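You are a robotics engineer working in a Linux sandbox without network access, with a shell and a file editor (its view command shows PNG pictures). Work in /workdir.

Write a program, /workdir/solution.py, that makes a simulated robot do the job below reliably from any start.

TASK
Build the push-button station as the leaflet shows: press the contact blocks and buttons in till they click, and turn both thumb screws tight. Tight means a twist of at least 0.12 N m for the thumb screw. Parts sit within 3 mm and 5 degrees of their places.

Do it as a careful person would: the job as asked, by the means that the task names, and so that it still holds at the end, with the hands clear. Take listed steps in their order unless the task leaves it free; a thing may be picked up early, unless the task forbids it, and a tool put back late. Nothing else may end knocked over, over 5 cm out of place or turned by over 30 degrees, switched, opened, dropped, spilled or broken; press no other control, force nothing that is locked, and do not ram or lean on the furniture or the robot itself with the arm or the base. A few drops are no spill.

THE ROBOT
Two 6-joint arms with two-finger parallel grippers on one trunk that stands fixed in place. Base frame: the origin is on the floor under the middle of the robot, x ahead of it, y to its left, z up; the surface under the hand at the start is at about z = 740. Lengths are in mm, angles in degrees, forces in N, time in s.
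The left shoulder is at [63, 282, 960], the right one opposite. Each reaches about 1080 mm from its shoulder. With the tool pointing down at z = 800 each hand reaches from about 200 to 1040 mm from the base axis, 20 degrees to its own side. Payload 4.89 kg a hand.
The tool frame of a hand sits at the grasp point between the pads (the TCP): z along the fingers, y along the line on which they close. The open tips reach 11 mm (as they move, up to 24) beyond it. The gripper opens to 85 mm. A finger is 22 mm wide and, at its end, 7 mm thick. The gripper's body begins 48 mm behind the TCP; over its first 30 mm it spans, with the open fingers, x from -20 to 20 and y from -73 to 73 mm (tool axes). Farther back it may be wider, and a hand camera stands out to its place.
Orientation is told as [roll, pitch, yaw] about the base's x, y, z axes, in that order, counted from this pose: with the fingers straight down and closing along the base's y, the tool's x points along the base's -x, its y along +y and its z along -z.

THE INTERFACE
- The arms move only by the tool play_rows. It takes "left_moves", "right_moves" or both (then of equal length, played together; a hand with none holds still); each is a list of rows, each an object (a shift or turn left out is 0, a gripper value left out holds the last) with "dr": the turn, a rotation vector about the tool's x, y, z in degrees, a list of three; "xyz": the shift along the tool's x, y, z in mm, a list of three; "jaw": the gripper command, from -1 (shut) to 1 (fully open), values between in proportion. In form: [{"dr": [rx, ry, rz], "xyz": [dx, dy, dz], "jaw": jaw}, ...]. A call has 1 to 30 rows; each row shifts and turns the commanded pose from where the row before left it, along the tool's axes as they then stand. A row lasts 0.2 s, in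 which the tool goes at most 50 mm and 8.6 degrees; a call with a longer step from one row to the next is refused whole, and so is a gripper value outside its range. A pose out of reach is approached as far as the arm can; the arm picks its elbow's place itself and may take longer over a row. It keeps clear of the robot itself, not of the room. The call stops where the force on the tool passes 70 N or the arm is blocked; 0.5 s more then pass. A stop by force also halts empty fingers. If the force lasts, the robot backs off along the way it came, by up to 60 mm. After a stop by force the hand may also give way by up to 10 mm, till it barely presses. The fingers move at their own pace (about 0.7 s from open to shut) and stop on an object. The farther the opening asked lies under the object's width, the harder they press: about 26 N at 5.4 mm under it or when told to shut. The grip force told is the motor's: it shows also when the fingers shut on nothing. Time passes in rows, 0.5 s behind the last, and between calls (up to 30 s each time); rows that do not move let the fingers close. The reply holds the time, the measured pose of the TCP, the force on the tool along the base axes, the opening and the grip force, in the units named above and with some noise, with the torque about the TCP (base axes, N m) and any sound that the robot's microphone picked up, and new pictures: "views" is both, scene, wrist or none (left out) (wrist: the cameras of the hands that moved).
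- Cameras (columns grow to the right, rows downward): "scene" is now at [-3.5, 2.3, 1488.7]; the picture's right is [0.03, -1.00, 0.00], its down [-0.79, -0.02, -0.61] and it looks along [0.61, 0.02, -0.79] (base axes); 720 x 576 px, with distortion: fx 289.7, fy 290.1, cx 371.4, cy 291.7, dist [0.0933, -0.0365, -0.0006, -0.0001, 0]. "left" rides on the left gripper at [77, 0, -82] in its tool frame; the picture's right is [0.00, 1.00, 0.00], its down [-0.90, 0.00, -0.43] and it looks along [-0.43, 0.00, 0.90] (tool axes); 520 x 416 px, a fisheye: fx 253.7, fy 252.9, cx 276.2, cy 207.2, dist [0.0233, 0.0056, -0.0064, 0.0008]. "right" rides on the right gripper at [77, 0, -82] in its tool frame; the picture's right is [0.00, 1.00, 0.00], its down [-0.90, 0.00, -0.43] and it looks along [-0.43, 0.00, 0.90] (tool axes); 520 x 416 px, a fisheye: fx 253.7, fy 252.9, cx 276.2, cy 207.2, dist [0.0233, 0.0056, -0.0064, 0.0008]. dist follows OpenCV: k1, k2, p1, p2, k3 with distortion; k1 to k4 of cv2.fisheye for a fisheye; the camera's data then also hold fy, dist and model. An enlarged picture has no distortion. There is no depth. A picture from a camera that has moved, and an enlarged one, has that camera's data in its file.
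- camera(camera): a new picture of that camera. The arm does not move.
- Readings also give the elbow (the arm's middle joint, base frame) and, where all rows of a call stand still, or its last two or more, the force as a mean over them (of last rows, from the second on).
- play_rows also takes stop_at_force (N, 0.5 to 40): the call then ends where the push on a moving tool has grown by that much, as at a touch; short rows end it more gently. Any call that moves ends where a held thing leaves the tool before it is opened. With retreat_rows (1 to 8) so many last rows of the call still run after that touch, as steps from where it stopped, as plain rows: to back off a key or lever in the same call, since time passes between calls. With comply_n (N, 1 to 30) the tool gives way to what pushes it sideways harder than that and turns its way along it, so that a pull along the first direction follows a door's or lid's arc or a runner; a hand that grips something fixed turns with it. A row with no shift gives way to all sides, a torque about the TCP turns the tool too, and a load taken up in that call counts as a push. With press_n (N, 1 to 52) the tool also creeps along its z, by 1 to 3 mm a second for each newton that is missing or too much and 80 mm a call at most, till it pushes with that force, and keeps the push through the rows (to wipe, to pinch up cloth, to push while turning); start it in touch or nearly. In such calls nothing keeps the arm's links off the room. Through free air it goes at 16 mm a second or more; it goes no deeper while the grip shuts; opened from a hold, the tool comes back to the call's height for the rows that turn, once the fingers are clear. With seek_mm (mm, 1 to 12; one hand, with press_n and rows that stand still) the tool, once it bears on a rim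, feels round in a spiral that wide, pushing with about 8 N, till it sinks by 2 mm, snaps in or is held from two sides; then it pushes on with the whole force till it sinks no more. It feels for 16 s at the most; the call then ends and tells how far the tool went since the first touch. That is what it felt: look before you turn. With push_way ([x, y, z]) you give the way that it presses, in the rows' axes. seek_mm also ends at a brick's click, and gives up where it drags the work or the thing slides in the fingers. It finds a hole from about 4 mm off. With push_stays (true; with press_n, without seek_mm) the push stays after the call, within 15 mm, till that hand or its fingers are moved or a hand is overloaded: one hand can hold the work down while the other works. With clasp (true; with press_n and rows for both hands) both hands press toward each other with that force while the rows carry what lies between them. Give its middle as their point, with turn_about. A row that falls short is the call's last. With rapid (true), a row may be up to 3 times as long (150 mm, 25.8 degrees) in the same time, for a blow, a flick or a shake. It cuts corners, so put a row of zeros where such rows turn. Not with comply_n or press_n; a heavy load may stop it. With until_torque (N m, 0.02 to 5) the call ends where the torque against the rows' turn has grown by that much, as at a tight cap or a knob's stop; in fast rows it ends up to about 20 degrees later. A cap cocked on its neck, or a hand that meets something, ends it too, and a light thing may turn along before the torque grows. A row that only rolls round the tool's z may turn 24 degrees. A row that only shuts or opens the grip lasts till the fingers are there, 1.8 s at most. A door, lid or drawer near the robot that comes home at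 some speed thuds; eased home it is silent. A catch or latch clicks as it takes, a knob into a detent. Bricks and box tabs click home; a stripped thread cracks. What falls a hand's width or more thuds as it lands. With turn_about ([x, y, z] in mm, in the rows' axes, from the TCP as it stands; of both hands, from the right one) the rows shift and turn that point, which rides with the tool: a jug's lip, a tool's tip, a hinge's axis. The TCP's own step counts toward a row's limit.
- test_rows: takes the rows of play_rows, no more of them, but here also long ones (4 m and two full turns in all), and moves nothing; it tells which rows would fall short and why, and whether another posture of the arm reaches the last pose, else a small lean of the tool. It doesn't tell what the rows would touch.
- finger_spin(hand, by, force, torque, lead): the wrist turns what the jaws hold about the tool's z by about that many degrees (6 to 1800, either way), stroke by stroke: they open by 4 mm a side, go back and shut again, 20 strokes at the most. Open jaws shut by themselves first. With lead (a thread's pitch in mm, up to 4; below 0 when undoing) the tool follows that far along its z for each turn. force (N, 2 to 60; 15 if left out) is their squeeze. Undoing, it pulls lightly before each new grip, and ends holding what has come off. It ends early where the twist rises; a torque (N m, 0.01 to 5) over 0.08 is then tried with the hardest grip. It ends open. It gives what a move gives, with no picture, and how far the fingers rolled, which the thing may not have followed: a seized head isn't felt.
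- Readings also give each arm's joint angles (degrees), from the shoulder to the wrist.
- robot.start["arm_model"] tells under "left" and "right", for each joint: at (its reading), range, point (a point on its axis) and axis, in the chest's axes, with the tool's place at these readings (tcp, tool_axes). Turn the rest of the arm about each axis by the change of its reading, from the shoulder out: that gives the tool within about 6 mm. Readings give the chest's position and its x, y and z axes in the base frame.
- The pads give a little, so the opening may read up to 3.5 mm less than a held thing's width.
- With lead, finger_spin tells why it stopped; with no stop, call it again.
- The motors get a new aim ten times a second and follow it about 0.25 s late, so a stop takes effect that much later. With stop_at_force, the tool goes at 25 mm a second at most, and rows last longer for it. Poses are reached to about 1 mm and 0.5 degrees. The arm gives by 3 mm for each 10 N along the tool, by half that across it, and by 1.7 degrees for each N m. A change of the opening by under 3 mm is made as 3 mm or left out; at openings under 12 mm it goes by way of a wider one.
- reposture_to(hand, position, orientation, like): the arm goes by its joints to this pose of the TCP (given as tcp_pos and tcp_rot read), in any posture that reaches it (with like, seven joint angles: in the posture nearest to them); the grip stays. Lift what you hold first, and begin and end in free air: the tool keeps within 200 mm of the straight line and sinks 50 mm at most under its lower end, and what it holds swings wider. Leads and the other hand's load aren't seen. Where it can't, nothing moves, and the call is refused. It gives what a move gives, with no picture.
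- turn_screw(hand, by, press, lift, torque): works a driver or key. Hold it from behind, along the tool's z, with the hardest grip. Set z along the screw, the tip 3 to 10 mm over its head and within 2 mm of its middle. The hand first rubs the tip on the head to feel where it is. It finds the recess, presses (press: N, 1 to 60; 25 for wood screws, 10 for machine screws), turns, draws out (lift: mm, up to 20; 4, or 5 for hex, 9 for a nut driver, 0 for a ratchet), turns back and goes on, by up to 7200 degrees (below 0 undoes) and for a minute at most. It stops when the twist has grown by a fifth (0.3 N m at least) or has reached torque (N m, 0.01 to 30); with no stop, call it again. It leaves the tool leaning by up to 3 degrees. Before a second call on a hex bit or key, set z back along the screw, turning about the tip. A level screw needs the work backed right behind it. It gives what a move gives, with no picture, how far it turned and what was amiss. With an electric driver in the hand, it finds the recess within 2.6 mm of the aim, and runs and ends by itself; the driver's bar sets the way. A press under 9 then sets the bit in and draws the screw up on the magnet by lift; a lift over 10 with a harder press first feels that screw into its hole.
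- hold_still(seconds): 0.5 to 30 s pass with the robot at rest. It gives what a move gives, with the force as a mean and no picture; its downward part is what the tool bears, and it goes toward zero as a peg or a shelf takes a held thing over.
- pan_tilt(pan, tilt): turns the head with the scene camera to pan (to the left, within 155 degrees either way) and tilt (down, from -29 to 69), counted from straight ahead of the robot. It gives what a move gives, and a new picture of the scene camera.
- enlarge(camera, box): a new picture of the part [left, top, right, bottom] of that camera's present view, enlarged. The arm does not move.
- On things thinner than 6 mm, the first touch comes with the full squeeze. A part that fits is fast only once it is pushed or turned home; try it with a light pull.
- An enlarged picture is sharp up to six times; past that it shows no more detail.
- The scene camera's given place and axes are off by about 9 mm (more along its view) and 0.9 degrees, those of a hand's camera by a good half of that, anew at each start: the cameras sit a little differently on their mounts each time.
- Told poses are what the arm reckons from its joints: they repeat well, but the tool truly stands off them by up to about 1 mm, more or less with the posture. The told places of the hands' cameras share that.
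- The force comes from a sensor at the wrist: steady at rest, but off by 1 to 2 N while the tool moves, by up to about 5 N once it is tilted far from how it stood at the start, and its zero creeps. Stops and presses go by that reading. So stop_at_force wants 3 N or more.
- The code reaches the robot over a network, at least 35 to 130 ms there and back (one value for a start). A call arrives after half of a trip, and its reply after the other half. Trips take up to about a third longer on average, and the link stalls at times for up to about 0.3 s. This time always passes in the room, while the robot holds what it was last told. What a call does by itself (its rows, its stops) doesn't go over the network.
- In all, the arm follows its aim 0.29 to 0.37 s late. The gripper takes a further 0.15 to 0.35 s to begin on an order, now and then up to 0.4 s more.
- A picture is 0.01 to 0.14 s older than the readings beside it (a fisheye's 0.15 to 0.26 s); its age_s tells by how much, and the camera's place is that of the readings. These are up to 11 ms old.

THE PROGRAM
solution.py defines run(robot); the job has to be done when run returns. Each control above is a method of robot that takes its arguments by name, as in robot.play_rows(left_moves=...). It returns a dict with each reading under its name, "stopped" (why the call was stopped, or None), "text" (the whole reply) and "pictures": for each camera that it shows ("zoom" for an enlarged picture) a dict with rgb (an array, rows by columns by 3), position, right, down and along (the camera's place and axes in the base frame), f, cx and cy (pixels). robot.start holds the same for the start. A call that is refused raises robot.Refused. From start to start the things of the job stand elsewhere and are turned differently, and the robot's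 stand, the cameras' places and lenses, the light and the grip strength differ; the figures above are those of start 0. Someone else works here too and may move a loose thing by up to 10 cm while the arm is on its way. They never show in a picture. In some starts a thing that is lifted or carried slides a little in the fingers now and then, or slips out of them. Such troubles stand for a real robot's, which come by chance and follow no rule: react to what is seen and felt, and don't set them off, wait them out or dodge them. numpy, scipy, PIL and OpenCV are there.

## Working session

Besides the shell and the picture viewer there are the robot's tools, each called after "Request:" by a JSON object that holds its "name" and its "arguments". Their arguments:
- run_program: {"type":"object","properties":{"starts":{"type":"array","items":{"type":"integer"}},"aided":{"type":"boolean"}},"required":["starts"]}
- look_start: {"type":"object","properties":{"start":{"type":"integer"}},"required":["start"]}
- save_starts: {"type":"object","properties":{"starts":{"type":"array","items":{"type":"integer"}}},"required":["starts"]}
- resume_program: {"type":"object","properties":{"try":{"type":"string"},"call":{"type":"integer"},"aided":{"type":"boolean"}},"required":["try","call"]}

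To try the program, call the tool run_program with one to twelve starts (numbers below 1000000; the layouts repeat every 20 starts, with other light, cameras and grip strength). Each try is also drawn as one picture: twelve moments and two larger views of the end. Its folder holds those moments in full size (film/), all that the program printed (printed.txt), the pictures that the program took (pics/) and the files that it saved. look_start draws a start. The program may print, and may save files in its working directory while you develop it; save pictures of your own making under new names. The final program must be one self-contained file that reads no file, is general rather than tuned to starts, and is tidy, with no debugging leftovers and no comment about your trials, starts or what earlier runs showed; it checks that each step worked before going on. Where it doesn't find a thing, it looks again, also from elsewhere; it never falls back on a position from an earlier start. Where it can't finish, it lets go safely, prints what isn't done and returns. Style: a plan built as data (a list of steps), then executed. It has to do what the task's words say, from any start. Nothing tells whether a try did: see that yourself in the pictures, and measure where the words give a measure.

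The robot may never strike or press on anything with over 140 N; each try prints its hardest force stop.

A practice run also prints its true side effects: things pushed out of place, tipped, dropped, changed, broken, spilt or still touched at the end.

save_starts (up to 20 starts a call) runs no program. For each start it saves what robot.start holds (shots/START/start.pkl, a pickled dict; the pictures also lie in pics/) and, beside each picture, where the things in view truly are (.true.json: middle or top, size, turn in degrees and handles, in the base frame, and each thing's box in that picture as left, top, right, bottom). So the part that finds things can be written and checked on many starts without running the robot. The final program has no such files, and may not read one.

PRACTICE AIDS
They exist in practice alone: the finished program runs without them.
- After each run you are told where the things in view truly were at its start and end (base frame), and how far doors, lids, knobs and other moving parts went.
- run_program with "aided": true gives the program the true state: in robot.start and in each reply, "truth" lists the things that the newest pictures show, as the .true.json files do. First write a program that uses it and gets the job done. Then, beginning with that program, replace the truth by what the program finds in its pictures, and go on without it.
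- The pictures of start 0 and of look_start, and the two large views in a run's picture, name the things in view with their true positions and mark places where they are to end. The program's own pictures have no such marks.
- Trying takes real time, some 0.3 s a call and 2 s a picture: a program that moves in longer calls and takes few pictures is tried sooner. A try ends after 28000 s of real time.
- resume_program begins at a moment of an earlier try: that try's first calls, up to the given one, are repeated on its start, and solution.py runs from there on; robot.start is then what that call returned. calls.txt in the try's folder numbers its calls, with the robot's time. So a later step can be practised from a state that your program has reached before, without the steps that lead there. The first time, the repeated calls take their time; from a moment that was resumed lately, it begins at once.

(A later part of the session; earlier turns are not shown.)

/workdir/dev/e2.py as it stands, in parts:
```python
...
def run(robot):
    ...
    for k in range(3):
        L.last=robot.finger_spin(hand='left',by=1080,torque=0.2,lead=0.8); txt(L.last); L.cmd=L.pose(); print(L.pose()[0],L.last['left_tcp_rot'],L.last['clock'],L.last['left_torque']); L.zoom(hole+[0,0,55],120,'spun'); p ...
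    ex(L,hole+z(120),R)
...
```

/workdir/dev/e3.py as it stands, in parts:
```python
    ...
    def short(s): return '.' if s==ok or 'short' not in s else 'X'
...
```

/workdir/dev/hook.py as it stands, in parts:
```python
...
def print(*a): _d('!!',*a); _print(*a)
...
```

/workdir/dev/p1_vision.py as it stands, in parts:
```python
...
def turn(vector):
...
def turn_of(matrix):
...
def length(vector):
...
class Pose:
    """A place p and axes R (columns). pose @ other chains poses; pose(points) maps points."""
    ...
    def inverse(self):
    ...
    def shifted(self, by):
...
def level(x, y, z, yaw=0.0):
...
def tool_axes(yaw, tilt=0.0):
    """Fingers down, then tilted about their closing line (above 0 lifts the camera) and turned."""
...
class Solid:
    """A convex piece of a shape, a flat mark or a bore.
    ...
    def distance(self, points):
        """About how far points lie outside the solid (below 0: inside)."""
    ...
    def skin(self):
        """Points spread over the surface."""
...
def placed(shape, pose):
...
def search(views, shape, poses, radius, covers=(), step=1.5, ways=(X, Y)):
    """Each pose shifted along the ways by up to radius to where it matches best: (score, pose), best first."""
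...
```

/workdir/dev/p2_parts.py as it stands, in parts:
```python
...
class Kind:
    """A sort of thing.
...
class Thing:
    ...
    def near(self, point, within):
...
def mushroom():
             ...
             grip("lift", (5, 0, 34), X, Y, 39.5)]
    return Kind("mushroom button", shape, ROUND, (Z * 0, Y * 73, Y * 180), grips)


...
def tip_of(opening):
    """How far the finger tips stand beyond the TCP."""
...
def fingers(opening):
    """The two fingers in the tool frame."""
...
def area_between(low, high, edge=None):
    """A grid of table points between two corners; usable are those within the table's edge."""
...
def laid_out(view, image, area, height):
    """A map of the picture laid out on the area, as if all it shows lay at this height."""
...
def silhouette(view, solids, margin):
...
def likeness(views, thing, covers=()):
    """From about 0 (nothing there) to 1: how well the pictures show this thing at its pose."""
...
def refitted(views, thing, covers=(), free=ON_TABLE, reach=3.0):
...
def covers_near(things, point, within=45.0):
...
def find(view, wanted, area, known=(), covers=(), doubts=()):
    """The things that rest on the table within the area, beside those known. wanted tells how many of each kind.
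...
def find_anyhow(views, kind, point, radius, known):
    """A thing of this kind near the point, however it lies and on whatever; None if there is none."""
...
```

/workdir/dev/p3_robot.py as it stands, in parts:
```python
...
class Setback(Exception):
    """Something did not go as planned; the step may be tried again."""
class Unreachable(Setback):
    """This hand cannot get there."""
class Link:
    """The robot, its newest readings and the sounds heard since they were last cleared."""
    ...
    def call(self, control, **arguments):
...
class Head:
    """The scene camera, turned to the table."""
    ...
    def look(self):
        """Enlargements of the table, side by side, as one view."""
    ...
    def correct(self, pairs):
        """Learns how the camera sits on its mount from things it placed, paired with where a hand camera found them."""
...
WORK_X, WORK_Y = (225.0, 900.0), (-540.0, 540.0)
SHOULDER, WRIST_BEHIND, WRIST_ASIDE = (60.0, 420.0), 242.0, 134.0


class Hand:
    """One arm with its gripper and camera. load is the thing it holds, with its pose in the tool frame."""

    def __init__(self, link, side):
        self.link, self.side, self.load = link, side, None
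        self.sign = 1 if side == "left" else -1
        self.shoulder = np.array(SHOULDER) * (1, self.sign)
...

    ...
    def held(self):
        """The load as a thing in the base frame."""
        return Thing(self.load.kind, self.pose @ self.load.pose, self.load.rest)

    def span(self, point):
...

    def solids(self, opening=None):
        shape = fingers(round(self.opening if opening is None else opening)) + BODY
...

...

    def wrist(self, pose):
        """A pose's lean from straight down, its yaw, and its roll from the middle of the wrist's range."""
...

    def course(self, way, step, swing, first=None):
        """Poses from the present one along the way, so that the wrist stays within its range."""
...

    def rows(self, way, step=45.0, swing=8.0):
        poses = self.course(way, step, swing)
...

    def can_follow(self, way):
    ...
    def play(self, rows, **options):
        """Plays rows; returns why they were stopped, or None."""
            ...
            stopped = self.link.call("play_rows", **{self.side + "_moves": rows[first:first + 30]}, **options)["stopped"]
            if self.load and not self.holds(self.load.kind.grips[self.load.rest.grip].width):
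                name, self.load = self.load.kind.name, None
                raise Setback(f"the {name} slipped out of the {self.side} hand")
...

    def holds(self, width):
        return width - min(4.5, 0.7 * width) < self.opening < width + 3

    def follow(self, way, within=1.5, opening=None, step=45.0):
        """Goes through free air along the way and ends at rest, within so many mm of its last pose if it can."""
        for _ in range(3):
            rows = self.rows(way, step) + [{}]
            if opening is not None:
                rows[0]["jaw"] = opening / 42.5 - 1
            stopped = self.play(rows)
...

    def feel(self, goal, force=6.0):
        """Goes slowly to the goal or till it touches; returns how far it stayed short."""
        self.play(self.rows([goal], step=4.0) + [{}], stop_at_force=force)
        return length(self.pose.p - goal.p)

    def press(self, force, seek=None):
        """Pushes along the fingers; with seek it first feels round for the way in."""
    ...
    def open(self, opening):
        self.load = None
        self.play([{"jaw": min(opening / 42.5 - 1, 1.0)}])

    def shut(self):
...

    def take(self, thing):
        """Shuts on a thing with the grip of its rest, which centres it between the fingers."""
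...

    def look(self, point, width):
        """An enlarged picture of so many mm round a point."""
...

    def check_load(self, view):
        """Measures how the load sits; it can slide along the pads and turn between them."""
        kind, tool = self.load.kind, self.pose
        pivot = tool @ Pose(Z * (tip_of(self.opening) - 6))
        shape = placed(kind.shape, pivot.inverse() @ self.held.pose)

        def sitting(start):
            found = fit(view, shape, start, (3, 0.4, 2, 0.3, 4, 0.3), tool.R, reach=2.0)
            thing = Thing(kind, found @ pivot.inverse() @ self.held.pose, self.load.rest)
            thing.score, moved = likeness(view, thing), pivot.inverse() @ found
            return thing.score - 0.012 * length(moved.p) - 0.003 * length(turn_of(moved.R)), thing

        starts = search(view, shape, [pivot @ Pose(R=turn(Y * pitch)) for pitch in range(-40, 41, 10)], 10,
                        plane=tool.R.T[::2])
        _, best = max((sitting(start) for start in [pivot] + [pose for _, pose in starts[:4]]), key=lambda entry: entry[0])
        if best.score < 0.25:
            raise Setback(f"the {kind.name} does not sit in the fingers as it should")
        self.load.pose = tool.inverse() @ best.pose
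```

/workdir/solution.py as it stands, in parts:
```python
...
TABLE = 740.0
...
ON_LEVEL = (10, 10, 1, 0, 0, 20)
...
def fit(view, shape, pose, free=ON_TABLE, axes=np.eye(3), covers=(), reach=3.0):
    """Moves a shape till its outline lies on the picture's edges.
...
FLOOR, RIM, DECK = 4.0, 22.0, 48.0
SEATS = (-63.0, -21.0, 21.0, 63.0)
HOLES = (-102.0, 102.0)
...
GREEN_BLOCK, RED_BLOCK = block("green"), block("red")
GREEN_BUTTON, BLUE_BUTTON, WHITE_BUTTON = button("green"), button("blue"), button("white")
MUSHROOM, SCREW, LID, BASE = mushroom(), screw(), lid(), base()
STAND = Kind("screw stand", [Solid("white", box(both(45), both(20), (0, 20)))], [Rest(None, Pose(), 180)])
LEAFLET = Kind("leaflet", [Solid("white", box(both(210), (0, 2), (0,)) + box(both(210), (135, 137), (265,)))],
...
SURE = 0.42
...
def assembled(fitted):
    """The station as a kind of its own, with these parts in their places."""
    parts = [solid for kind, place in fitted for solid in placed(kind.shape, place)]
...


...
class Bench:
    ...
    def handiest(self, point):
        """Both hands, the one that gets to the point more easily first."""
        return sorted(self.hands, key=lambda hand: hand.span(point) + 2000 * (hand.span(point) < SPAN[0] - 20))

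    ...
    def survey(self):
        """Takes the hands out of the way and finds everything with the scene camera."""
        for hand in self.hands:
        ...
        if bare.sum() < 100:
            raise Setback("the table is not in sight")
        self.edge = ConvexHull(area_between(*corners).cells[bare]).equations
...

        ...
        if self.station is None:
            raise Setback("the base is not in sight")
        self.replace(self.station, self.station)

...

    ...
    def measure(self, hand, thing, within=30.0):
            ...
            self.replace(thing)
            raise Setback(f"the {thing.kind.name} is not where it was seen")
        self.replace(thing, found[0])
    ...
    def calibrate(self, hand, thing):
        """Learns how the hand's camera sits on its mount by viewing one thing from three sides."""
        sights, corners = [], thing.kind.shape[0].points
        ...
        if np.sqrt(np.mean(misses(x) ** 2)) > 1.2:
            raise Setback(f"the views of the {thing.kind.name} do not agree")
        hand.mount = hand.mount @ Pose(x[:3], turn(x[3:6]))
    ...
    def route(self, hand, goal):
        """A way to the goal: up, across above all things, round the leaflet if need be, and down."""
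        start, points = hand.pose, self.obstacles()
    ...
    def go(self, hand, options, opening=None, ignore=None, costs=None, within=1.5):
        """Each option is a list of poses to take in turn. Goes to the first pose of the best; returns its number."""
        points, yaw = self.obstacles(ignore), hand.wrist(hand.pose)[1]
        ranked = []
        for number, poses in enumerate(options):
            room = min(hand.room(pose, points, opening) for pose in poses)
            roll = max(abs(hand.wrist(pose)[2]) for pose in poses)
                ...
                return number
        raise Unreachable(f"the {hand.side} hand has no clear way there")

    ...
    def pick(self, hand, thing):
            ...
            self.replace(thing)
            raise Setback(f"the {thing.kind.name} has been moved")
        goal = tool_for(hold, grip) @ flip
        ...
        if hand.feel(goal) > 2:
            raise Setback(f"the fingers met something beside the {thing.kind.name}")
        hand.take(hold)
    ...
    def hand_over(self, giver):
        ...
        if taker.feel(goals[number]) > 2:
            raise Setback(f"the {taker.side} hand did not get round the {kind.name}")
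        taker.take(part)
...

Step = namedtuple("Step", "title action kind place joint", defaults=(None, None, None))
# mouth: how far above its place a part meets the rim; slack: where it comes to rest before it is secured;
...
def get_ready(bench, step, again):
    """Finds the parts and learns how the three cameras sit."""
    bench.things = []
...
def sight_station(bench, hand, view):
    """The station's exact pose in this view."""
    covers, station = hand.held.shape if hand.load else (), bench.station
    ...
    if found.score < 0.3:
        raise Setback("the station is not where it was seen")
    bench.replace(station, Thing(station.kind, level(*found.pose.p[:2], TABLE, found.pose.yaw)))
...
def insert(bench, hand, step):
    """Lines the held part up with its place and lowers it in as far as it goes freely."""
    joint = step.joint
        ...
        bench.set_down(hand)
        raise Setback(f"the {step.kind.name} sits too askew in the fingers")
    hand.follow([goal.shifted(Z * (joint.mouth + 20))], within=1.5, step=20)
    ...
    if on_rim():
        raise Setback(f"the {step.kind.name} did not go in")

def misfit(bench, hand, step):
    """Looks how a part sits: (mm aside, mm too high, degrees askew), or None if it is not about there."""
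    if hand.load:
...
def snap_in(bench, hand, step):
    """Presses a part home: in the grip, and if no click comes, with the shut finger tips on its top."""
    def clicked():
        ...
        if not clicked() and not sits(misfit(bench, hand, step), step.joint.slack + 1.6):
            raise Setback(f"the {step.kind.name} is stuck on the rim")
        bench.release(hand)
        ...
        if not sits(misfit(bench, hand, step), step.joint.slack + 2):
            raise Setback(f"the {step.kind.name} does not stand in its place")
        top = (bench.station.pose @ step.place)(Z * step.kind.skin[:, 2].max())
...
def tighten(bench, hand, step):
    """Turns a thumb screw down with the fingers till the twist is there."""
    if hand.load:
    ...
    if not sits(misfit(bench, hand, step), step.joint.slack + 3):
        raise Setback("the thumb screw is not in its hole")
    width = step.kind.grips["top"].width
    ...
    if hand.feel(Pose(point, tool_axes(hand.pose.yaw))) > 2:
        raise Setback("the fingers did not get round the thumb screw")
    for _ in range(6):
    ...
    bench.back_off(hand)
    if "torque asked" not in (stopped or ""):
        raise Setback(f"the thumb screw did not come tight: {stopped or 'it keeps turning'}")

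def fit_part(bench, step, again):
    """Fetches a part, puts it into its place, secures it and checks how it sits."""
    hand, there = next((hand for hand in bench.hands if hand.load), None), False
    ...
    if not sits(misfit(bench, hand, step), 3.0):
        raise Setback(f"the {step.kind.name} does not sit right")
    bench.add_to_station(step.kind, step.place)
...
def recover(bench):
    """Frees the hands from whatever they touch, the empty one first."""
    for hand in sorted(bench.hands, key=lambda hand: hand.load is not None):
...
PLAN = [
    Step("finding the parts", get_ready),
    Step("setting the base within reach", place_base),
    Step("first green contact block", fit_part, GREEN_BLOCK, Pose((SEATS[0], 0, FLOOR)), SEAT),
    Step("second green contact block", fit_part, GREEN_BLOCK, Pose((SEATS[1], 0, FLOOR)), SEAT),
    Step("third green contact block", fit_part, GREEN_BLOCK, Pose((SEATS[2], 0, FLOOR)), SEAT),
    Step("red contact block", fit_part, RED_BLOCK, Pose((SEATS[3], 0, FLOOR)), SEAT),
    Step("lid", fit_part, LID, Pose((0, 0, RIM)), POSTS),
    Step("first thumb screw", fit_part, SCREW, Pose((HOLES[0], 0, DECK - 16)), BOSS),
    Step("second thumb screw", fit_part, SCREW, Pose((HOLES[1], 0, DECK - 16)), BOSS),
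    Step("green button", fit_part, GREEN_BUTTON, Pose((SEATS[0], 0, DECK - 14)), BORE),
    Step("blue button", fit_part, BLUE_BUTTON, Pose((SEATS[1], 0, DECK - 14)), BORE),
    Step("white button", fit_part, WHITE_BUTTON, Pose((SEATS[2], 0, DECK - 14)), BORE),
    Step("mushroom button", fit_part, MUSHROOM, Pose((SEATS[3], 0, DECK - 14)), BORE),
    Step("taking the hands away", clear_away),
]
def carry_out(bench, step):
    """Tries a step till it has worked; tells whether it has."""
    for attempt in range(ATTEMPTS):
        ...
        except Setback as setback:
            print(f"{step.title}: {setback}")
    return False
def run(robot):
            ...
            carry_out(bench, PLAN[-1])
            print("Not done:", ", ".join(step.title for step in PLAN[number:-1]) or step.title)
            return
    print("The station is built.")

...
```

```bash
cd /workdir && python3 - <<'EOF'
s=open('dev/p3_robot.py').read()
s=s.replace('''SHOULDER, WRIST_BEHIND, WRIST_ASIDE = (60.0, 420.0), 242.0, 134.0
''','''SHOULDER, WRIST_BEHIND, WRIST_ASIDE = (60.0, 420.0), 242.0, 134.0
SPAN = (295.0, 885.0)

# How far a load may sit off where it is thought to be: along and about the tool's axes.
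FROM_TABLE = (0.3, 0.5, 2.5, 0.2, 0.7, 0.2)
FROM_HAND = (0.8, 0.5, 1.5, 0.3, 2.0, 0.3)
UNSURE = (2.5, 0.5, 2.5, 0.3, 6.0, 0.3)
''')
s=s.replace('''        self.link, self.side, self.load = link, side, None
''','''        self.link, self.side = link, side
        self.load, self.grip, self.leeway, self.fumbles = None, None, UNSURE, 0
''')
s=s.replace("return Thing(self.load.kind, self.pose @ self.load.pose, self.load.rest)","return Thing(self.load.kind, self.pose @ self.load.pose)")
old=s[s.index("    def solids(self"):s.index("    def wrist(self")]
s=s.replace(old,'''    def reaches(self, point):
        return SPAN[0] < self.span(point) < SPAN[1]

    def within_span(self, pose):
        """The pose, drawn toward or away from the shoulder as far as the wrist needs."""
        out = pose(Z * -WRIST_BEHIND)[:2] - self.shoulder
        return pose.shifted(np.append(out * (np.clip(length(out), *SPAN) / length(out) - 1), 0))

    def solids(self, opening=None):
        shape = fingers(round(self.opening if opening is None else opening)) + BODY
        return shape + ([solid for solid in self.load.shape if solid.colour and solid.bulky] if self.load else [])

    def room(self, pose, points, opening=None):
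        """How near the hand and its load would come to these points, up to 30 mm; -30 if the hand met the table."""
        solids = self.solids(opening)
        if min(pose(solid.points)[:, 2].min() for solid in solids if not solid.colour) < TABLE + 1:
            return -30.0
        local = pose.inverse()(points)
        local = local[(np.abs(local - (0, 0, -110)) < (165, 130, 230)).all(axis=1)]
        return min(solid.distance(local).min(initial=30.0) for solid in solids)

''')
s=s.replace('''            if self.load and not self.holds(self.load.kind.grips[self.load.rest.grip].width):
''','''            if self.load and not self.holds():
''')
s=s.replace('''    def holds(self, width):
        return width - min(4.5, 0.7 * width) < self.opening < width + 3
''','''    def holds(self):
        width = self.grip.width
        return width - min(4.5, 0.7 * width) < self.opening < width + 3
''')
s=s.replace('''    def follow(self, way, within=1.5, opening=None, step=45.0):''','''    def follow(self, way, within=1.5, opening=None, step=None):''')
s=s.replace("rows = self.rows(way, step) + [{}]","rows = self.rows(way, step or (30 if self.load else 45)) + [{}]")
s=s.replace("    def rows(self, way, step=45.0, swing=8.0):","    def rows(self, way, step, swing=8.0):")
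s=s.replace('''    def feel(self, goal, force=6.0):
        """Goes slowly to the goal or till it touches; returns how far it stayed short."""
        self.play(self.rows([goal], step=4.0) + [{}], stop_at_force=force)''','''    def feel(self, goal, step=4.0):
        """Goes slowly to the goal or till it touches; returns how far it stayed short."""
        self.play(self.rows([goal], step) + [{}], stop_at_force=5)''')
old=s[s.index("    def take(self"):s.index("    def look(self, point")]
s=s.replace(old,'''    def take(self, thing, grip, leeway):
        """Shuts on a thing, which centres it between the fingers."""
        self.grip, self.leeway, self.fumbles = grip, leeway, 0
        self.shut()
        if not self.holds():
            found = self.opening
            self.open(max(found, grip.width) + 7)
            raise Setback(f"the fingers met {found:.0f} mm instead of the {thing.kind.name}")
        tips = self.pose.inverse() @ thing.pose @ grip.tips
        pitch = np.degrees(np.arctan2(tips.R[0, 2], tips.R[2, 2]))
        squared = Pose(tips.p * (1, 0, 1), turn(Y * pitch) @ turn(Z * (180 if tips.R[1, 1] < 0 else 0)))
        self.load = Thing(thing.kind, squared @ grip.tips.inverse())

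''')
s=s[:s.index("    def check_load")]+'''    def check_load(self, view):
        """Measures how the load sits; it can slide along the pads and turn between them."""
        kind, tool = self.load.kind, self.pose
        pivot = tool @ Pose(Z * (tip_of(self.opening) - 6))
        offset = pivot.inverse() @ self.held.pose
        shape = placed(kind.shape, offset)

        def sitting(start):
            found = fit([view], shape, start, self.leeway, tool.R, reach=2.0)
            thing, moved = Thing(kind, found @ offset), pivot.inverse() @ found
            thing.score = likeness([view], thing)
            return thing.score - 0.03 * length(np.append(moved.p, turn_of(moved.R)) / self.leeway), thing

        slid = search([view], shape, [pivot], 12, ways=tool.R.T[2:])
        turned = search([view], shape, [pivot @ Pose(R=turn(Y * pitch)) for pitch in range(-40, 41, 10)], 10, ways=tool.R.T[::2])
        _, best = max(map(sitting, [pivot] + [pose for _, pose in slid + turned[:4]]), key=lambda entry: entry[0])
        if best.score < 0.25:
            raise Setback(f"the {kind.name} does not sit in the fingers as it should")
        self.load.pose = tool.inverse() @ best.pose
'''
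open('dev/p3_robot.py','w').write(s)
EOF
cat > dev/p4_bench.py <<'EOF'


# ---------------------------------------------------------------- the table

CARRY_HEIGHTS = (55.0, 75.0, 100.0, 160.0)
THREE_SIDES = ((0, 30, -30), (115, 90, 140), (-115, -90, -140))


def assembled(fitted):
    """The station as a kind of its own, with these parts in their places."""
    parts = [solid for kind, place in fitted for solid in placed(kind.shape, place)]
    if not any(kind is LID for kind, _ in fitted):
        return Kind("station", BASE.shape + parts)
    outside = [solid for solid in parts if solid.points[:, 2].max() > 40]
    return Kind("station", outside + BASE.shape[:2] + [Solid(None, BASE.shape[0].points)])


def tool_at(grip, pitch=0, flip=0, shallower=0):
    """The TCP's pose in a part's frame for this grip."""
    return grip.tips @ Pose(R=turn(Y * pitch) @ turn(Z * flip)) @ Pose(Z * -(tip_of(grip.width) + shallower))


def lean_of(pose):
    """How far the fingers point away from straight down."""
    return float(np.degrees(np.arccos(np.clip(-pose.R[2, 2], -1, 1))))


def grasps(thing):
    """The ways to take a thing from above: (cost, the thing turned to suit, grip, TCP in the thing's frame)."""
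    found = []
    for yaw, (number, grip), pitch, flip, shallower in itertools.product(
            range(0, 360, thing.kind.period), enumerate(thing.kind.grips), (0, -20, 20), (0, 180), (0, 4)):
        turned, tool = Thing(thing.kind, thing.pose @ Pose(R=turn(Z * yaw))), tool_at(grip, pitch, flip, shallower)
        lean = lean_of(turned.pose @ tool)
        if lean < 45:
            cost = 3 * lean + 10 * abs(pitch) + 50 * shallower + 60 * number + 400 * (grip.use == "lift")
            found.append((cost, turned, grip, tool))
    return sorted(found, key=lambda entry: entry[0])[:200]


class Bench:
    """The robot and what it knows of the things on the table. It is wary once a step has had a setback."""

    def __init__(self, robot, parts):
        self.link = Link(robot)
        self.hands = [Hand(self.link, "left"), Hand(self.link, "right")]
        self.head = Head(self.link)
        self.loose, self.fitted = Counter(parts), []
        self.station, self.things, self.doubts = None, [], []
        self.edge, self.clutter = None, np.empty((0, 3))
        self.wary, self.whim = False, np.random.default_rng(0)

    @property
    def holder(self):
        return next((hand for hand in self.hands if hand.load), None)

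    def other(self, hand):
        return self.hands[hand is self.hands[0]]

    def handiest(self, point):
        """Both hands, the one that gets to the point more easily first."""
        return sorted(self.hands, key=lambda hand: (not hand.reaches(point), hand.span(point)))

    def replace(self, thing, by=None):
        self.things = [other for other in self.things if other is not thing] + ([by] if by else [])
        if thing is self.station and by:
            self.station = by

    def add_to_station(self, kind, place):
        self.loose[kind] -= 1
        self.fitted.append((kind, place))
        self.replace(self.station, Thing(assembled(self.fitted), self.station.pose))

    # -- looking

    def survey(self):
        """Takes the hands out of the way and finds everything with the scene camera."""
        for hand in self.hands:
            self.park(hand)
        view = self.head.look()
        corners = tuple(zip(WORK_X, WORK_Y))
        bare = ndimage.binary_opening(laid_out(view, view.maps["table"], area_between(*corners), 0) > 0.5, np.ones((15, 15)))
        if bare.sum() < 100:
            raise Setback("the table is not in sight")
        self.edge = ConvexHull(area_between(*corners).cells[bare]).equations
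        area = area_between(*corners, self.edge)

        known = []
        for thing in self.things:
            again = refitted([view], thing, covers_near([other for other in self.things if other is not thing], thing.middle))
            if again.score > SURE - 0.2 * (thing.kind is LEAFLET) and length(again.middle - thing.middle) < 6:
                known.append(thing)
        if not any(thing.kind is LEAFLET for thing in known):
            poses = [level(760, 0, TABLE, yaw) for yaw in range(-120, -59, 5)]
            known += [refitted([view], Thing(LEAFLET, pose), reach=10)
                      for score, pose in search([view], LEAFLET.shape, poses, 300, step=10)[:1] if score > 0.25]
        station = self.station.kind if self.station else assembled([])
        order = ("yellow", "grey", "green", "red", "blue", "white", "black")
        missing = Counter([station, STAND]) + self.loose - Counter(thing.kind for thing in known)
        missing = dict(sorted(missing.items(), key=lambda item: (order.index(item[0].colour), not item[0].oblong)))
        self.things = known + find(view, missing, area, known, doubts=self.doubts)
        self.station = next((thing for thing in self.things if thing.kind is station), self.station)
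        if self.station is None:
            raise Setback("the base is not in sight")
        self.replace(self.station, self.station)

        unknown = (1 - view.maps["table"]) * (1 - silhouette(view, [s for thing in self.things for s in thing.shape], 9))
        inside = Area(area.cells, ndimage.binary_erosion(area.usable, iterations=6))
        cells = area.cells[::2, ::2][ndimage.binary_opening(laid_out(view, unknown, inside, 15) > 0.6, np.ones((4, 4)))[::2, ::2]]
        self.clutter = np.vstack([np.column_stack([cells, np.full(len(cells), TABLE + z)]) for z in (10, 30, 50, 70)])

    def look_down_on(self, hand, point, size, rolls=range(-135, 136, 45)):
        """Takes the hand camera above a point and looks at so many mm round it."""
        self.park(self.other(hand))
        _, yaw, roll = hand.wrist(Pose(point, tool_axes(0)))
        above = np.append(point[:2], max(point[2], TABLE + 20) + 25 + 0.3 * size + 30 * bool(hand.load))
        options = []
        for turned, ahead in itertools.product(rolls, (70 - 0.15 * size, 0)):
            axes = tool_axes(yaw - roll + turned)
            options.append([hand.within_span(Pose(above - ahead * axes[:, 0], axes))])
        self.go(hand, options, None if hand.load else 85, costs=[0, 150] * len(rolls))
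        return hand.look(point, size)

    def measure(self, hand, thing, within=30.0):
        """Finds a thing on the table again with the hand's camera; None if it is not there."""
        radius = thing.kind.patch[0] / 2 + within + 15
        view = self.look_down_on(hand, thing.middle, 2 * radius)
        area = area_between(thing.middle[:2] - radius, thing.middle[:2] + radius, self.edge)
        others = [other for other in self.things if other is not thing]
        wanted = {**{kind: 0 for kind in +self.loose}, thing.kind: 1}
        found = next(iter(find(view, wanted, area, others, hand.held.shape if hand.load else ())), None)
        self.replace(thing, found)
        return found

    def locate(self, hand, kind, point, radius):
        """Looks from three sides for a thing of this kind, however it lies; None if there is none."""
        views = [self.look_down_on(hand, point, 2 * radius + 20, rolls) for rolls in THREE_SIDES]
        found = find_anyhow(views, kind, point, radius, self.things)
        self.replace(None, found)
        return found

    def hunt(self, kind):
        """Searches the table with the hand cameras for a part that the scene camera does not show."""
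        spots = [np.array([x, y, TABLE + 20]) for x in (370, 560, 750) for y in range(-400, 401, 200)]
        for spot in sorted(spots, key=lambda spot: length(spot - self.station.middle)):
            try:
                if self.locate(self.handiest(spot)[0], kind, spot, 130):
                    return
            except Unreachable:
                continue
        raise Setback(f"the {kind.name} is nowhere to be seen")

    def calibrate(self, hand, thing):
        """Learns how the hand's camera sits on its mount by viewing one thing from three sides."""
        sights, corners = [], thing.kind.shape[0].points
        for rolls in THREE_SIDES:
            view = self.look_down_on(hand, thing.middle, thing.kind.patch[0] + 100, rolls)
            poses = [thing.pose @ Pose(R=turn(Z * (half + off))) for half in (0, 180) for off in (-3, 0, 3)]
            matches = [Thing(thing.kind, pose) for _, pose in search([view], thing.kind.shape, poses, 40, step=2.5)[:4]]
            for reach in (6, 2):
                matches = [refitted([view], match, free=NEARLY_LEVEL, reach=reach) for match in matches]
            best = max(matches, key=lambda match: match.score)
            if best.score < SURE:
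                raise Setback(f"the {thing.kind.name} is not where it was seen")
            sights.append((view.camera, (view.camera.inverse() @ best.pose)(corners)))
        start = level(*best.pose.p[:2], TABLE, best.pose.yaw)

        def misses(x):
            error, true = Pose(x[:3], turn(x[3:6])), (start @ level(x[6], x[7], 0, x[8]))(corners)
            return np.append([(camera @ error)(seen) - true for camera, seen in sights], x[:6] / (12, 12, 12, 1, 1, 1))

        x = least_squares(misses, np.zeros(9)).x
        if np.sqrt(np.mean(misses(x) ** 2)) > 1.2:
            raise Setback(f"the views of the {thing.kind.name} do not agree")
        hand.mount = hand.mount @ Pose(x[:3], turn(x[3:6]))
        found = Thing(thing.kind, start @ level(x[6], x[7], 0, x[8]))
        self.replace(thing, found)
        return found

    # -- moving

    def obstacles(self, ignore=None):
        return np.vstack([self.clutter] + [thing.skin for thing in self.things if thing is not ignore])

    def route(self, hand, goal):
        """A way to the goal: up, across above all things, round the leaflet if need be, and down."""
        start, points = hand.pose, self.obstacles()
        if length((goal.p - start.p)[:2]) < 12 and length(turn_of(start.R.T @ goal.R)) < 8:
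            return [goal]
        corners, ways = np.vstack([solid.points for solid in hand.solids()]), []
        for height in CARRY_HEIGHTS:
            up, over = (hand.within_span(pose.shifted(Z * max(TABLE + height - pose(corners)[:, 2].min(), 0))) for pose in (start, goal))
            back = [pose.shifted(X * min(560 - pose.p[0], 0)) for pose in (up, over)]
            for way in ([up, over], [up, *back, over]):
                room = min(hand.room(pose, points, None if hand.load else 85) for pose in hand.course(way[1:], 15, 12, up))
                if room > 12:
                    return way + [goal]
                ways.append((room, way + [goal]))
        return max(ways, key=lambda entry: entry[0])[1]

    def go(self, hand, options, opening=None, ignore=None, costs=None):
        """Each option is a list of poses to take in turn. Goes to the first pose of the best; returns its number."""
        points, yaw = self.obstacles(ignore), hand.wrist(hand.pose)[1]
        ranked = []
        for number, poses in enumerate(options):
            room = min(hand.room(pose, points, opening) for pose in poses)
            roll = max(abs(hand.wrist(pose)[2]) for pose in poses)
            cost = 40 * max(8 - room, 0) + 200 * max(1 - room, 0) + 3 * max(roll - 125, 0) + abs(hand.wrist(poses[0])[1] - yaw) / 3
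            if room > -3 and roll < 168:
                ranked.append((cost + (costs[number] if costs else 0) + self.wary * self.whim.uniform(0, 60), number))
        for _, number in sorted(ranked)[:12]:
            way = self.route(hand, options[number][0])
            if hand.can_follow(way + options[number][1:]):
                hand.follow(way, opening=opening)
                return number
        raise Unreachable(f"the {hand.side} hand has no clear way there")

    def park(self, hand):
        if length(hand.pose.p - hand.home.p) > 20:
            hand.follow(self.route(hand, hand.home), within=4)

    def clear_spots(self, near, room):
        """Points of the bare table that both hands reach, as (cost, point), the handiest first."""
        spots = np.array([spot for spot in itertools.product(range(360, 661, 30), range(-240, 241, 30), [TABLE])
                          if all(hand.span(np.array(spot)) < SPAN[1] - 30 for hand in self.hands)])
        lacking = [room - cKDTree(self.obstacles()[:, :2]).query(spots[:, :2])[0],
                   130 - cKDTree(self.station.skin[:, :2]).query(spots[:, :2])[0],
                   170 + (spots[:, :2] @ self.edge[:, :2].T + self.edge[:, 2]).max(axis=1)]
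        costs = np.linalg.norm(spots - near, axis=1) / 4 + (10, 5, 5) @ np.maximum(lacking, 0)
        return [(costs[k], spots[k]) for k in np.argsort(costs)[:15]]

    # -- handling

    def pick(self, hand, thing):
        if self.wary:
            self.replace(thing)
            found = self.locate(hand, thing.kind, thing.middle, thing.kind.patch[0] / 2 + 35)
        else:
            found = self.measure(hand, thing)
        if found is None:
            self.doubts.append(thing)
            raise Setback(f"the {thing.kind.name} is not where it was seen")
        choices, options = grasps(found), []
        clear = max(found.skin[:, 2].max() + 15, TABLE + 52)
        for _, turned, grip, tool in choices:
            goal = turned.pose @ tool
            back = (clear - goal(Z * tip_of(grip.width))[2]) / goal.R[2, 2]
            options.append([goal @ Pose(Z * back * share) for share in (1, 0.5, 0)])
        openings = [grip.width + 9 for _, _, grip, _ in choices]
        number = self.go(hand, options, openings, found, [choice[0] for choice in choices])
        (_, turned, grip, tool), approach = choices[number], options[number][2].inverse() @ options[number][0]

        self.replace(found)
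        view = hand.look(found.middle, found.kind.patch[0] + 60)
        turned = refitted([view], turned, covers_near(self.things, found.middle), reach=2.5)
        if turned.score < 0.6 * found.score:
            raise Setback(f"the {thing.kind.name} has been moved")
        goal = turned.pose @ tool
        hand.follow([goal @ approach], within=0.8)
        if hand.feel(goal) > 4:
            raise Setback(f"the fingers met something beside the {thing.kind.name}")
        hand.take(turned, grip, FROM_TABLE if turned.pose.R[2, 2] > 0.9999 else UNSURE)
        hand.play(hand.rows([goal @ approach], 8))

    def pick_any(self, kind, fitters):
        """Picks up the part of this kind that is nearest to the station, so that it can end in one of these hands."""
        if not any(thing.kind is kind for thing in self.things):
            self.hunt(kind)

        def nearest(point):
            return min((thing for thing in self.things if thing.kind is kind), key=lambda thing: length(thing.middle - point))

        thing = nearest(self.station.middle)
        upright = thing.pose.R[2, 2] > 0.7
        hands = sorted(self.handiest(thing.middle), key=lambda hand: (
            not SPAN[0] - 15 < hand.span(thing.middle) < SPAN[1] + 25, (hand if upright else self.other(hand)) not in fitters))
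        try:
            self.pick(hands[0], thing)
        except Unreachable:
            if not any(other.kind is kind for other in self.things):
                raise
            self.pick(hands[1], nearest(thing.middle))

    def hand_over(self, giver):
        """Rights a part by passing it to the other hand, which takes it by its top."""
        taker, kind, top = self.other(giver), giver.load.kind, giver.load.pose.R[:, 2]
        lean = np.clip(90 - np.degrees(np.arccos(np.clip(top[2], -1, 1))) / 2, 35, 90)
        axes = max((turn(X * -giver.sign * lean) @ tool_axes(yaw) for yaw in (90, -90)), key=lambda axes: (axes @ (top + 0.1 * X))[2])
        heights = (75, 130) if lean < 60 else (150, 200)
        choices = [(cost + 8 * height, spot + Z * height) for cost, spot in self.clear_spots(giver.pose.p, 70) for height in heights]
        self.go(giver, [[Pose(point, axes) @ Pose(-giver.load.middle)] for _, point in choices], costs=[cost for cost, _ in choices])
        giver.leeway = UNSURE
        giver.check_load(giver.look(giver.held.middle, kind.patch[0] + 45))

        part, grip = giver.held, kind.grips[0]
        goals = [part.pose @ tool_at(grip, flip=flip) for flip in (0, 180)]
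        goal = goals[self.go(taker, [[goal @ Pose(Z * -70), goal] for goal in goals], grip.width + 13)]
        taker.follow([goal @ Pose(Z * -25)], within=0.8, step=15)
        if taker.feel(goal) > 2:
            raise Setback(f"the {taker.side} hand did not get round the {kind.name}")
        taker.take(part, grip, FROM_HAND)
        giver.let_go(55)
        self.park(giver)

    def set_down(self, hand):
        """Puts the load on a free spot of the table that both hands reach."""
        self.park(self.other(hand))
        corners = np.vstack([solid.points for solid in hand.solids()])
        height = max(corners[:, 2].max(), tip_of(hand.opening) + 2)
        choices = [(cost, Pose(spot + Z * height, tool_axes(yaw)))
                   for cost, spot in self.clear_spots(hand.pose.p, 60) for yaw in range(0, 360, 30)]
        number = self.go(hand, [[pose.shifted(Z * 55), pose] for _, pose in choices], costs=[cost for cost, _ in choices])
        hand.feel(choices[number][1].shifted(Z * -1))
        hand.let_go(55)

    def fetch(self, kind, fitters):
        """Gets a part of this kind into one of these hands, held by its top; returns that hand."""
        for _ in range(4):
            if not self.holder:
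                self.pick_any(kind, fitters)
            if self.holder.grip.use == "pass" and self.other(self.holder) in fitters and self.holder.fumbles < 3:
                self.hand_over(self.holder)
            if self.holder.grip.use == "fit" and self.holder in fitters and self.holder.fumbles < 3:
                return self.holder
            self.set_down(self.holder)
            self.survey()
        raise Setback(f"the {kind.name} could not be got into the right hold")
EOF
python3 - <<'EOF'
s=open('/workdir/dev/p4_bench.py').read()
s=s.replace('''        points, yaw = self.obstacles(ignore), hand.wrist(hand.pose)[1]
        ranked = []
        for number, poses in enumerate(options):
            room = min(hand.room(pose, points, opening) for pose in poses)''','''        points, yaw = self.obstacles(ignore), hand.wrist(hand.pose)[1]
        openings, ranked = np.broadcast_to(opening, len(options)), []
        for number, poses in enumerate(options):
            room = min(hand.room(pose, points, openings[number]) for pose in poses)''').replace("hand.follow(way, opening=opening)","hand.follow(way, opening=openings[number])")
open('/workdir/dev/p4_bench.py','w').write(s)
s=open('/workdir/dev/p3_robot.py').read()
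s=s.replace('''    def take(self, thing, grip''','''    def back_off(self, by=35.0):
        """Draws the hand back along its fingers."""
        self.play(self.rows([self.pose @ Pose(Z * -by)], 12) + [{}])

    def let_go(self, back=35.0):
        self.open(self.opening + 7)
        self.back_off(back)

    def take(self, thing, grip''')
s=s.replace("self.play([{\"jaw\": min(opening / 42.5 - 1, 1.0)}])","self.play([{\"jaw\": min(float(opening) / 42.5 - 1, 1.0)}])").replace('rows[0]["jaw"] = opening / 42.5 - 1','rows[0]["jaw"] = float(opening) / 42.5 - 1')
open('/workdir/dev/p3_robot.py','w').write(s)
EOF
cat > dev/p5_job.py <<'EOF'


# ---------------------------------------------------------------- the steps

TIGHT, THREAD = 0.22, 0.8
ATTEMPTS = 12

Step = namedtuple("Step", "title action kind place joint", defaults=(None, None, None))
# Heights of a part above its place. hover: where it is lined up; mouth: where it meets the rim;
# guided: below this it may feel round for the way in; slack: where it comes to rest before it is secured.
Joint = namedtuple("Joint", "hover mouth guided slack yaws secure")


def get_ready(bench, step):
    """Finds the parts and learns how the three cameras sit."""
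    bench.things = []
    bench.survey()
    targets = [bench.station, next((thing for thing in bench.things if thing.kind is LID), bench.station)]
    targets = min((targets, targets[::-1]), key=lambda pair: max(hand.span(t.middle) for hand, t in zip(bench.hands, pair)))
    pairs = [(target, bench.calibrate(hand, target)) for hand, target in zip(bench.hands, targets)]
    bench.head.correct(pairs)
    bench.things = list({found.kind: found for _, found in pairs}.values())
    bench.station = next(thing for thing in bench.things if thing.kind is not LID)


def sight_station(bench, hand, view, station=None):
    """The station's exact pose in this view."""
    covers, station = hand.held.shape if hand.load else (), station or bench.station
    poses = [station.pose @ Pose(R=turn(Z * yaw)) for yaw in (-2, 0, 2)]
    _, start = search([view], station.kind.shape, poses, 9, covers)[0]
    found = refitted([view], Thing(station.kind, start), covers, ON_LEVEL, 2.0)
    if found.score < 0.3:
        raise Setback("the station is not where it was seen")
    bench.replace(bench.station, Thing(bench.station.kind, level(*found.pose.p[:2], TABLE, found.pose.yaw)))
    return found.pose


def hover(bench, hand, step):
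    """Takes the hand above a part's place; returns that place, turned the way that suits the hand."""
    bench.park(bench.other(hand))
    tool = hand.load.pose.inverse() if hand.load else tool_at(step.kind.grips[0])
    places = [step.place @ Pose(R=turn(Z * yaw)) for yaw in step.joint.yaws]
    goals = [bench.station.pose @ place @ tool for place in places]
    aside = Pose(Y * 68 * (step.kind is LID and hand.load is not None))
    options = [[hand.within_span((goal @ aside).shifted(Z * step.joint.hover)), goal.shifted(Z * step.joint.mouth)] for goal in goals]
    return places[bench.go(hand, options, None if hand.load else step.kind.grips[0].width + 10, bench.station)]


def look_at_place(bench, hand, step):
    middle = (bench.station.pose @ step.place)(step.kind.middle)
    if hand.load:
        middle = (middle + hand.held.middle) / 2
    return hand.look(middle, 100 + step.kind.patch[0] * 1.3)


def insert(bench, hand, step):
    """Lines the held part up with its place and lowers it in as far as it goes freely."""
    joint = step.joint
    place = hover(bench, hand, step)
    view = look_at_place(bench, hand, step)
    hand.check_load(view)
    goal = sight_station(bench, hand, view) @ place @ hand.load.pose.inverse()
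    if lean_of(goal) > 25:
        bench.set_down(hand)
        raise Setback(f"the {step.kind.name} sits too askew in the fingers")
    hand.follow([goal.shifted(Z * (joint.mouth + 20))], step=20)
    hand.follow([goal.shifted(Z * (joint.mouth + 3))], within=0.4, step=10)
    hand.feel(goal.shifted(Z * -2), step=2)

    def height():
        return hand.pose.p[2] - goal.p[2]

    entered = joint.slack + max(1.6, (joint.mouth - joint.slack) / 4)
    if entered < height() < joint.guided:
        hand.press(7, seek=3)
    if entered < height():
        raise Setback(f"the {step.kind.name} did not go in")


def misfit(bench, hand, step):
    """Looks how a part sits: (mm aside, mm too high, degrees askew), or None if it is not about there."""
    if not hand.load:
        hover(bench, hand, step)
    view = look_at_place(bench, hand, step)
    if hand.load:
        hand.check_load(view)
        home, part = sight_station(bench, hand, view) @ step.place, hand.held
    else:
        sight = sight_station(bench, hand, view, Thing(assembled(bench.fitted + [(step.kind, step.place)]), bench.station.pose))
        home = (bench.station.pose if step.kind is LID else sight) @ step.place
        covers = covers_near([Thing(bench.station.kind, sight)], home.p) if step.kind is not LID else ()
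        parts = [refitted([view], Thing(step.kind, home.shifted(Z * z)), covers, (0.5, 0.5, 3, 2, 2, 2), 2.0)
                 for z in (0, step.joint.slack + 3)]
        part = max(parts, key=lambda thing: thing.score)
        if part.score < 0.3:
            return None
    offset = home.inverse() @ part.pose
    return length(offset.p[:2]), offset.p[2], np.degrees(np.arccos(min(offset.R[2, 2], 1)))


def sits(measured, height):
    return measured is not None and measured[0] < 2.0 and measured[1] < height and measured[2] < 4


def snap_in(bench, hand, step):
    """Presses a part home: in the grip, and if no click comes, with the shut finger tips on its top."""
    def clicked():
        return any(sound in bench.link.sounds for sound in ("snap", "click"))

    if hand.load:
        for seek in (None, 3):
            if not clicked():
                hand.press(19, seek)
        if not clicked() and not sits(misfit(bench, hand, step), step.joint.slack + 1.6):
            raise Setback(f"the {step.kind.name} is stuck on the rim")
        hand.let_go()
    if not clicked():
        if not sits(misfit(bench, hand, step), step.joint.slack + 2):
            raise Setback(f"the {step.kind.name} does not stand in its place")
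        goal = Pose((bench.station.pose @ step.place)(Z * (step.kind.height + tip_of(0))), tool_axes(hand.pose.yaw))
        hand.shut()
        hand.follow([goal.shifted(Z * 8)], within=0.6, step=15)
        hand.feel(goal.shifted(Z * -3), step=2)
        hand.press(36)
        hand.back_off()


def lay_on(bench, hand, step):
    if hand.load:
        hand.press(8)
        hand.let_go()


def tighten(bench, hand, step):
    """Turns a thumb screw down with the fingers till the twist is there."""
    if hand.load:
        hand.let_go()
    if not sits(misfit(bench, hand, step), step.joint.slack + 3):
        raise Setback("the thumb screw is not in its hole")
    point = (bench.station.pose @ step.place @ tool_at(step.kind.grips[0])).p
    hand.follow([Pose(point + Z * 20, tool_axes(hand.pose.yaw))], within=0.6)
    if hand.feel(Pose(point, tool_axes(hand.pose.yaw))) > 2:
        raise Setback("the fingers did not get round the thumb screw")
    for _ in range(5):
        hand.follow([Pose(point, tool_axes(hand.pose.yaw))], within=0.6)
        stopped = bench.link.call("finger_spin", hand=hand.side, by=1080, torque=TIGHT, lead=THREAD)["stopped"]
        if stopped:
            break
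    hand.back_off()
    if "torque asked" not in (stopped or ""):
        raise Setback(f"the thumb screw did not come tight: {stopped or 'it keeps turning'}")


def already_there(bench, hand, step):
    """Looks for a part that has ended up in or on the station; tells whether it stands in its place."""
    station = bench.station
    bench.things = [thing for thing in bench.things if thing.kind is not step.kind or not station.near(thing.middle, 45)]
    stray = bench.locate(hand, step.kind, station.middle, 150)
    if stray is None or length(stray.middle - (station.pose @ step.place)(step.kind.middle)) > step.joint.slack + 5:
        return False
    bench.replace(stray)
    if sits(misfit(bench, hand, step), step.joint.slack + 2):
        return True
    bench.replace(None, stray)
    return False


def fit_part(bench, step):
    """Fetches a part, puts it into its place, secures it and checks how it sits."""
    if not bench.holder:
        bench.survey()
    elif bench.holder.grip.use == "fit" and not bench.measure(bench.holder, bench.station, 110):
        bench.survey()
    point = (bench.station.pose @ step.place).p
    hand = bench.handiest(point)[0]
    if bench.holder or not bench.wary or not already_there(bench, hand, step):
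        hand = bench.fetch(step.kind, [hand] + [other for other in bench.hands if other.reaches(point)])
        insert(bench, hand, step)
    step.joint.secure(bench, hand, step)
    if not sits(misfit(bench, hand, step), 2.5):
        raise Setback(f"the {step.kind.name} does not sit right")
    bench.add_to_station(step.kind, step.place)


def clear_away(bench, step):
    if bench.holder:
        bench.set_down(bench.holder)
    for hand in bench.hands:
        bench.park(hand)


def recover(bench):
    """Frees the hands from whatever they touch, the empty one first."""
    for hand in sorted(bench.hands, key=lambda hand: hand.load is not None):
        if hand.load and not hand.holds():
            hand.load = None
        hand.leeway, hand.fumbles = UNSURE, hand.fumbles + 1
        if hand.pose.p[2] < TABLE + 130 or lean_of(hand.pose) > 30:
            hand.back_off(45)


SEAT = Joint(hover=45, mouth=4.3, guided=7, slack=1.2, yaws=(0, 180), secure=snap_in)
POSTS = Joint(hover=55, mouth=22, guided=25, slack=0, yaws=(0,), secure=lay_on)
BOSS = Joint(hover=42, mouth=16, guided=13.8, slack=4.8, yaws=range(0, 360, 45), secure=tighten)
BORE = Joint(hover=46, mouth=14, guided=17, slack=1.2, yaws=(90, 270, 70, 110, 250, 290), secure=snap_in)

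PLAN = [
    Step("finding the parts", get_ready),
    Step("first green contact block", fit_part, GREEN_BLOCK, Pose((SEATS[0], 0, FLOOR)), SEAT),
    Step("second green contact block", fit_part, GREEN_BLOCK, Pose((SEATS[1], 0, FLOOR)), SEAT),
    Step("third green contact block", fit_part, GREEN_BLOCK, Pose((SEATS[2], 0, FLOOR)), SEAT),
    Step("red contact block", fit_part, RED_BLOCK, Pose((SEATS[3], 0, FLOOR)), SEAT),
    Step("lid", fit_part, LID, Pose((0, 0, RIM)), POSTS),
    Step("first thumb screw", fit_part, SCREW, Pose((HOLES[0], 0, DECK - 16)), BOSS),
    Step("second thumb screw", fit_part, SCREW, Pose((HOLES[1], 0, DECK - 16)), BOSS),
    Step("green button", fit_part, GREEN_BUTTON, Pose((SEATS[0], 0, DECK - 14)), BORE),
    Step("blue button", fit_part, BLUE_BUTTON, Pose((SEATS[1], 0, DECK - 14)), BORE),
    Step("white button", fit_part, WHITE_BUTTON, Pose((SEATS[2], 0, DECK - 14)), BORE),
    Step("mushroom button", fit_part, MUSHROOM, Pose((SEATS[3], 0, DECK - 14)), BORE),
    Step("taking the hands away", clear_away),
]


def carry_out(bench, step):
    """Tries a step till it has worked; tells whether it has."""
    bench.link.sounds = ""
    for attempt in range(ATTEMPTS):
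        bench.wary = attempt > 0
        try:
            if bench.wary:
                recover(bench)
            step.action(bench, step)
            return True
        except Setback as setback:
            print(f"{step.title}: {setback}")
    return False


def run(robot):
    bench = Bench(robot, [step.kind for step in PLAN if step.kind])
    for number, step in enumerate(PLAN):
        if not carry_out(bench, step):
            carry_out(bench, PLAN[-1])
            print("Not done:", ", ".join(step.title for step in PLAN[number:-1]) or step.title)
            return
    print("The station is built.")
EOF
```

```text
(no output)
```

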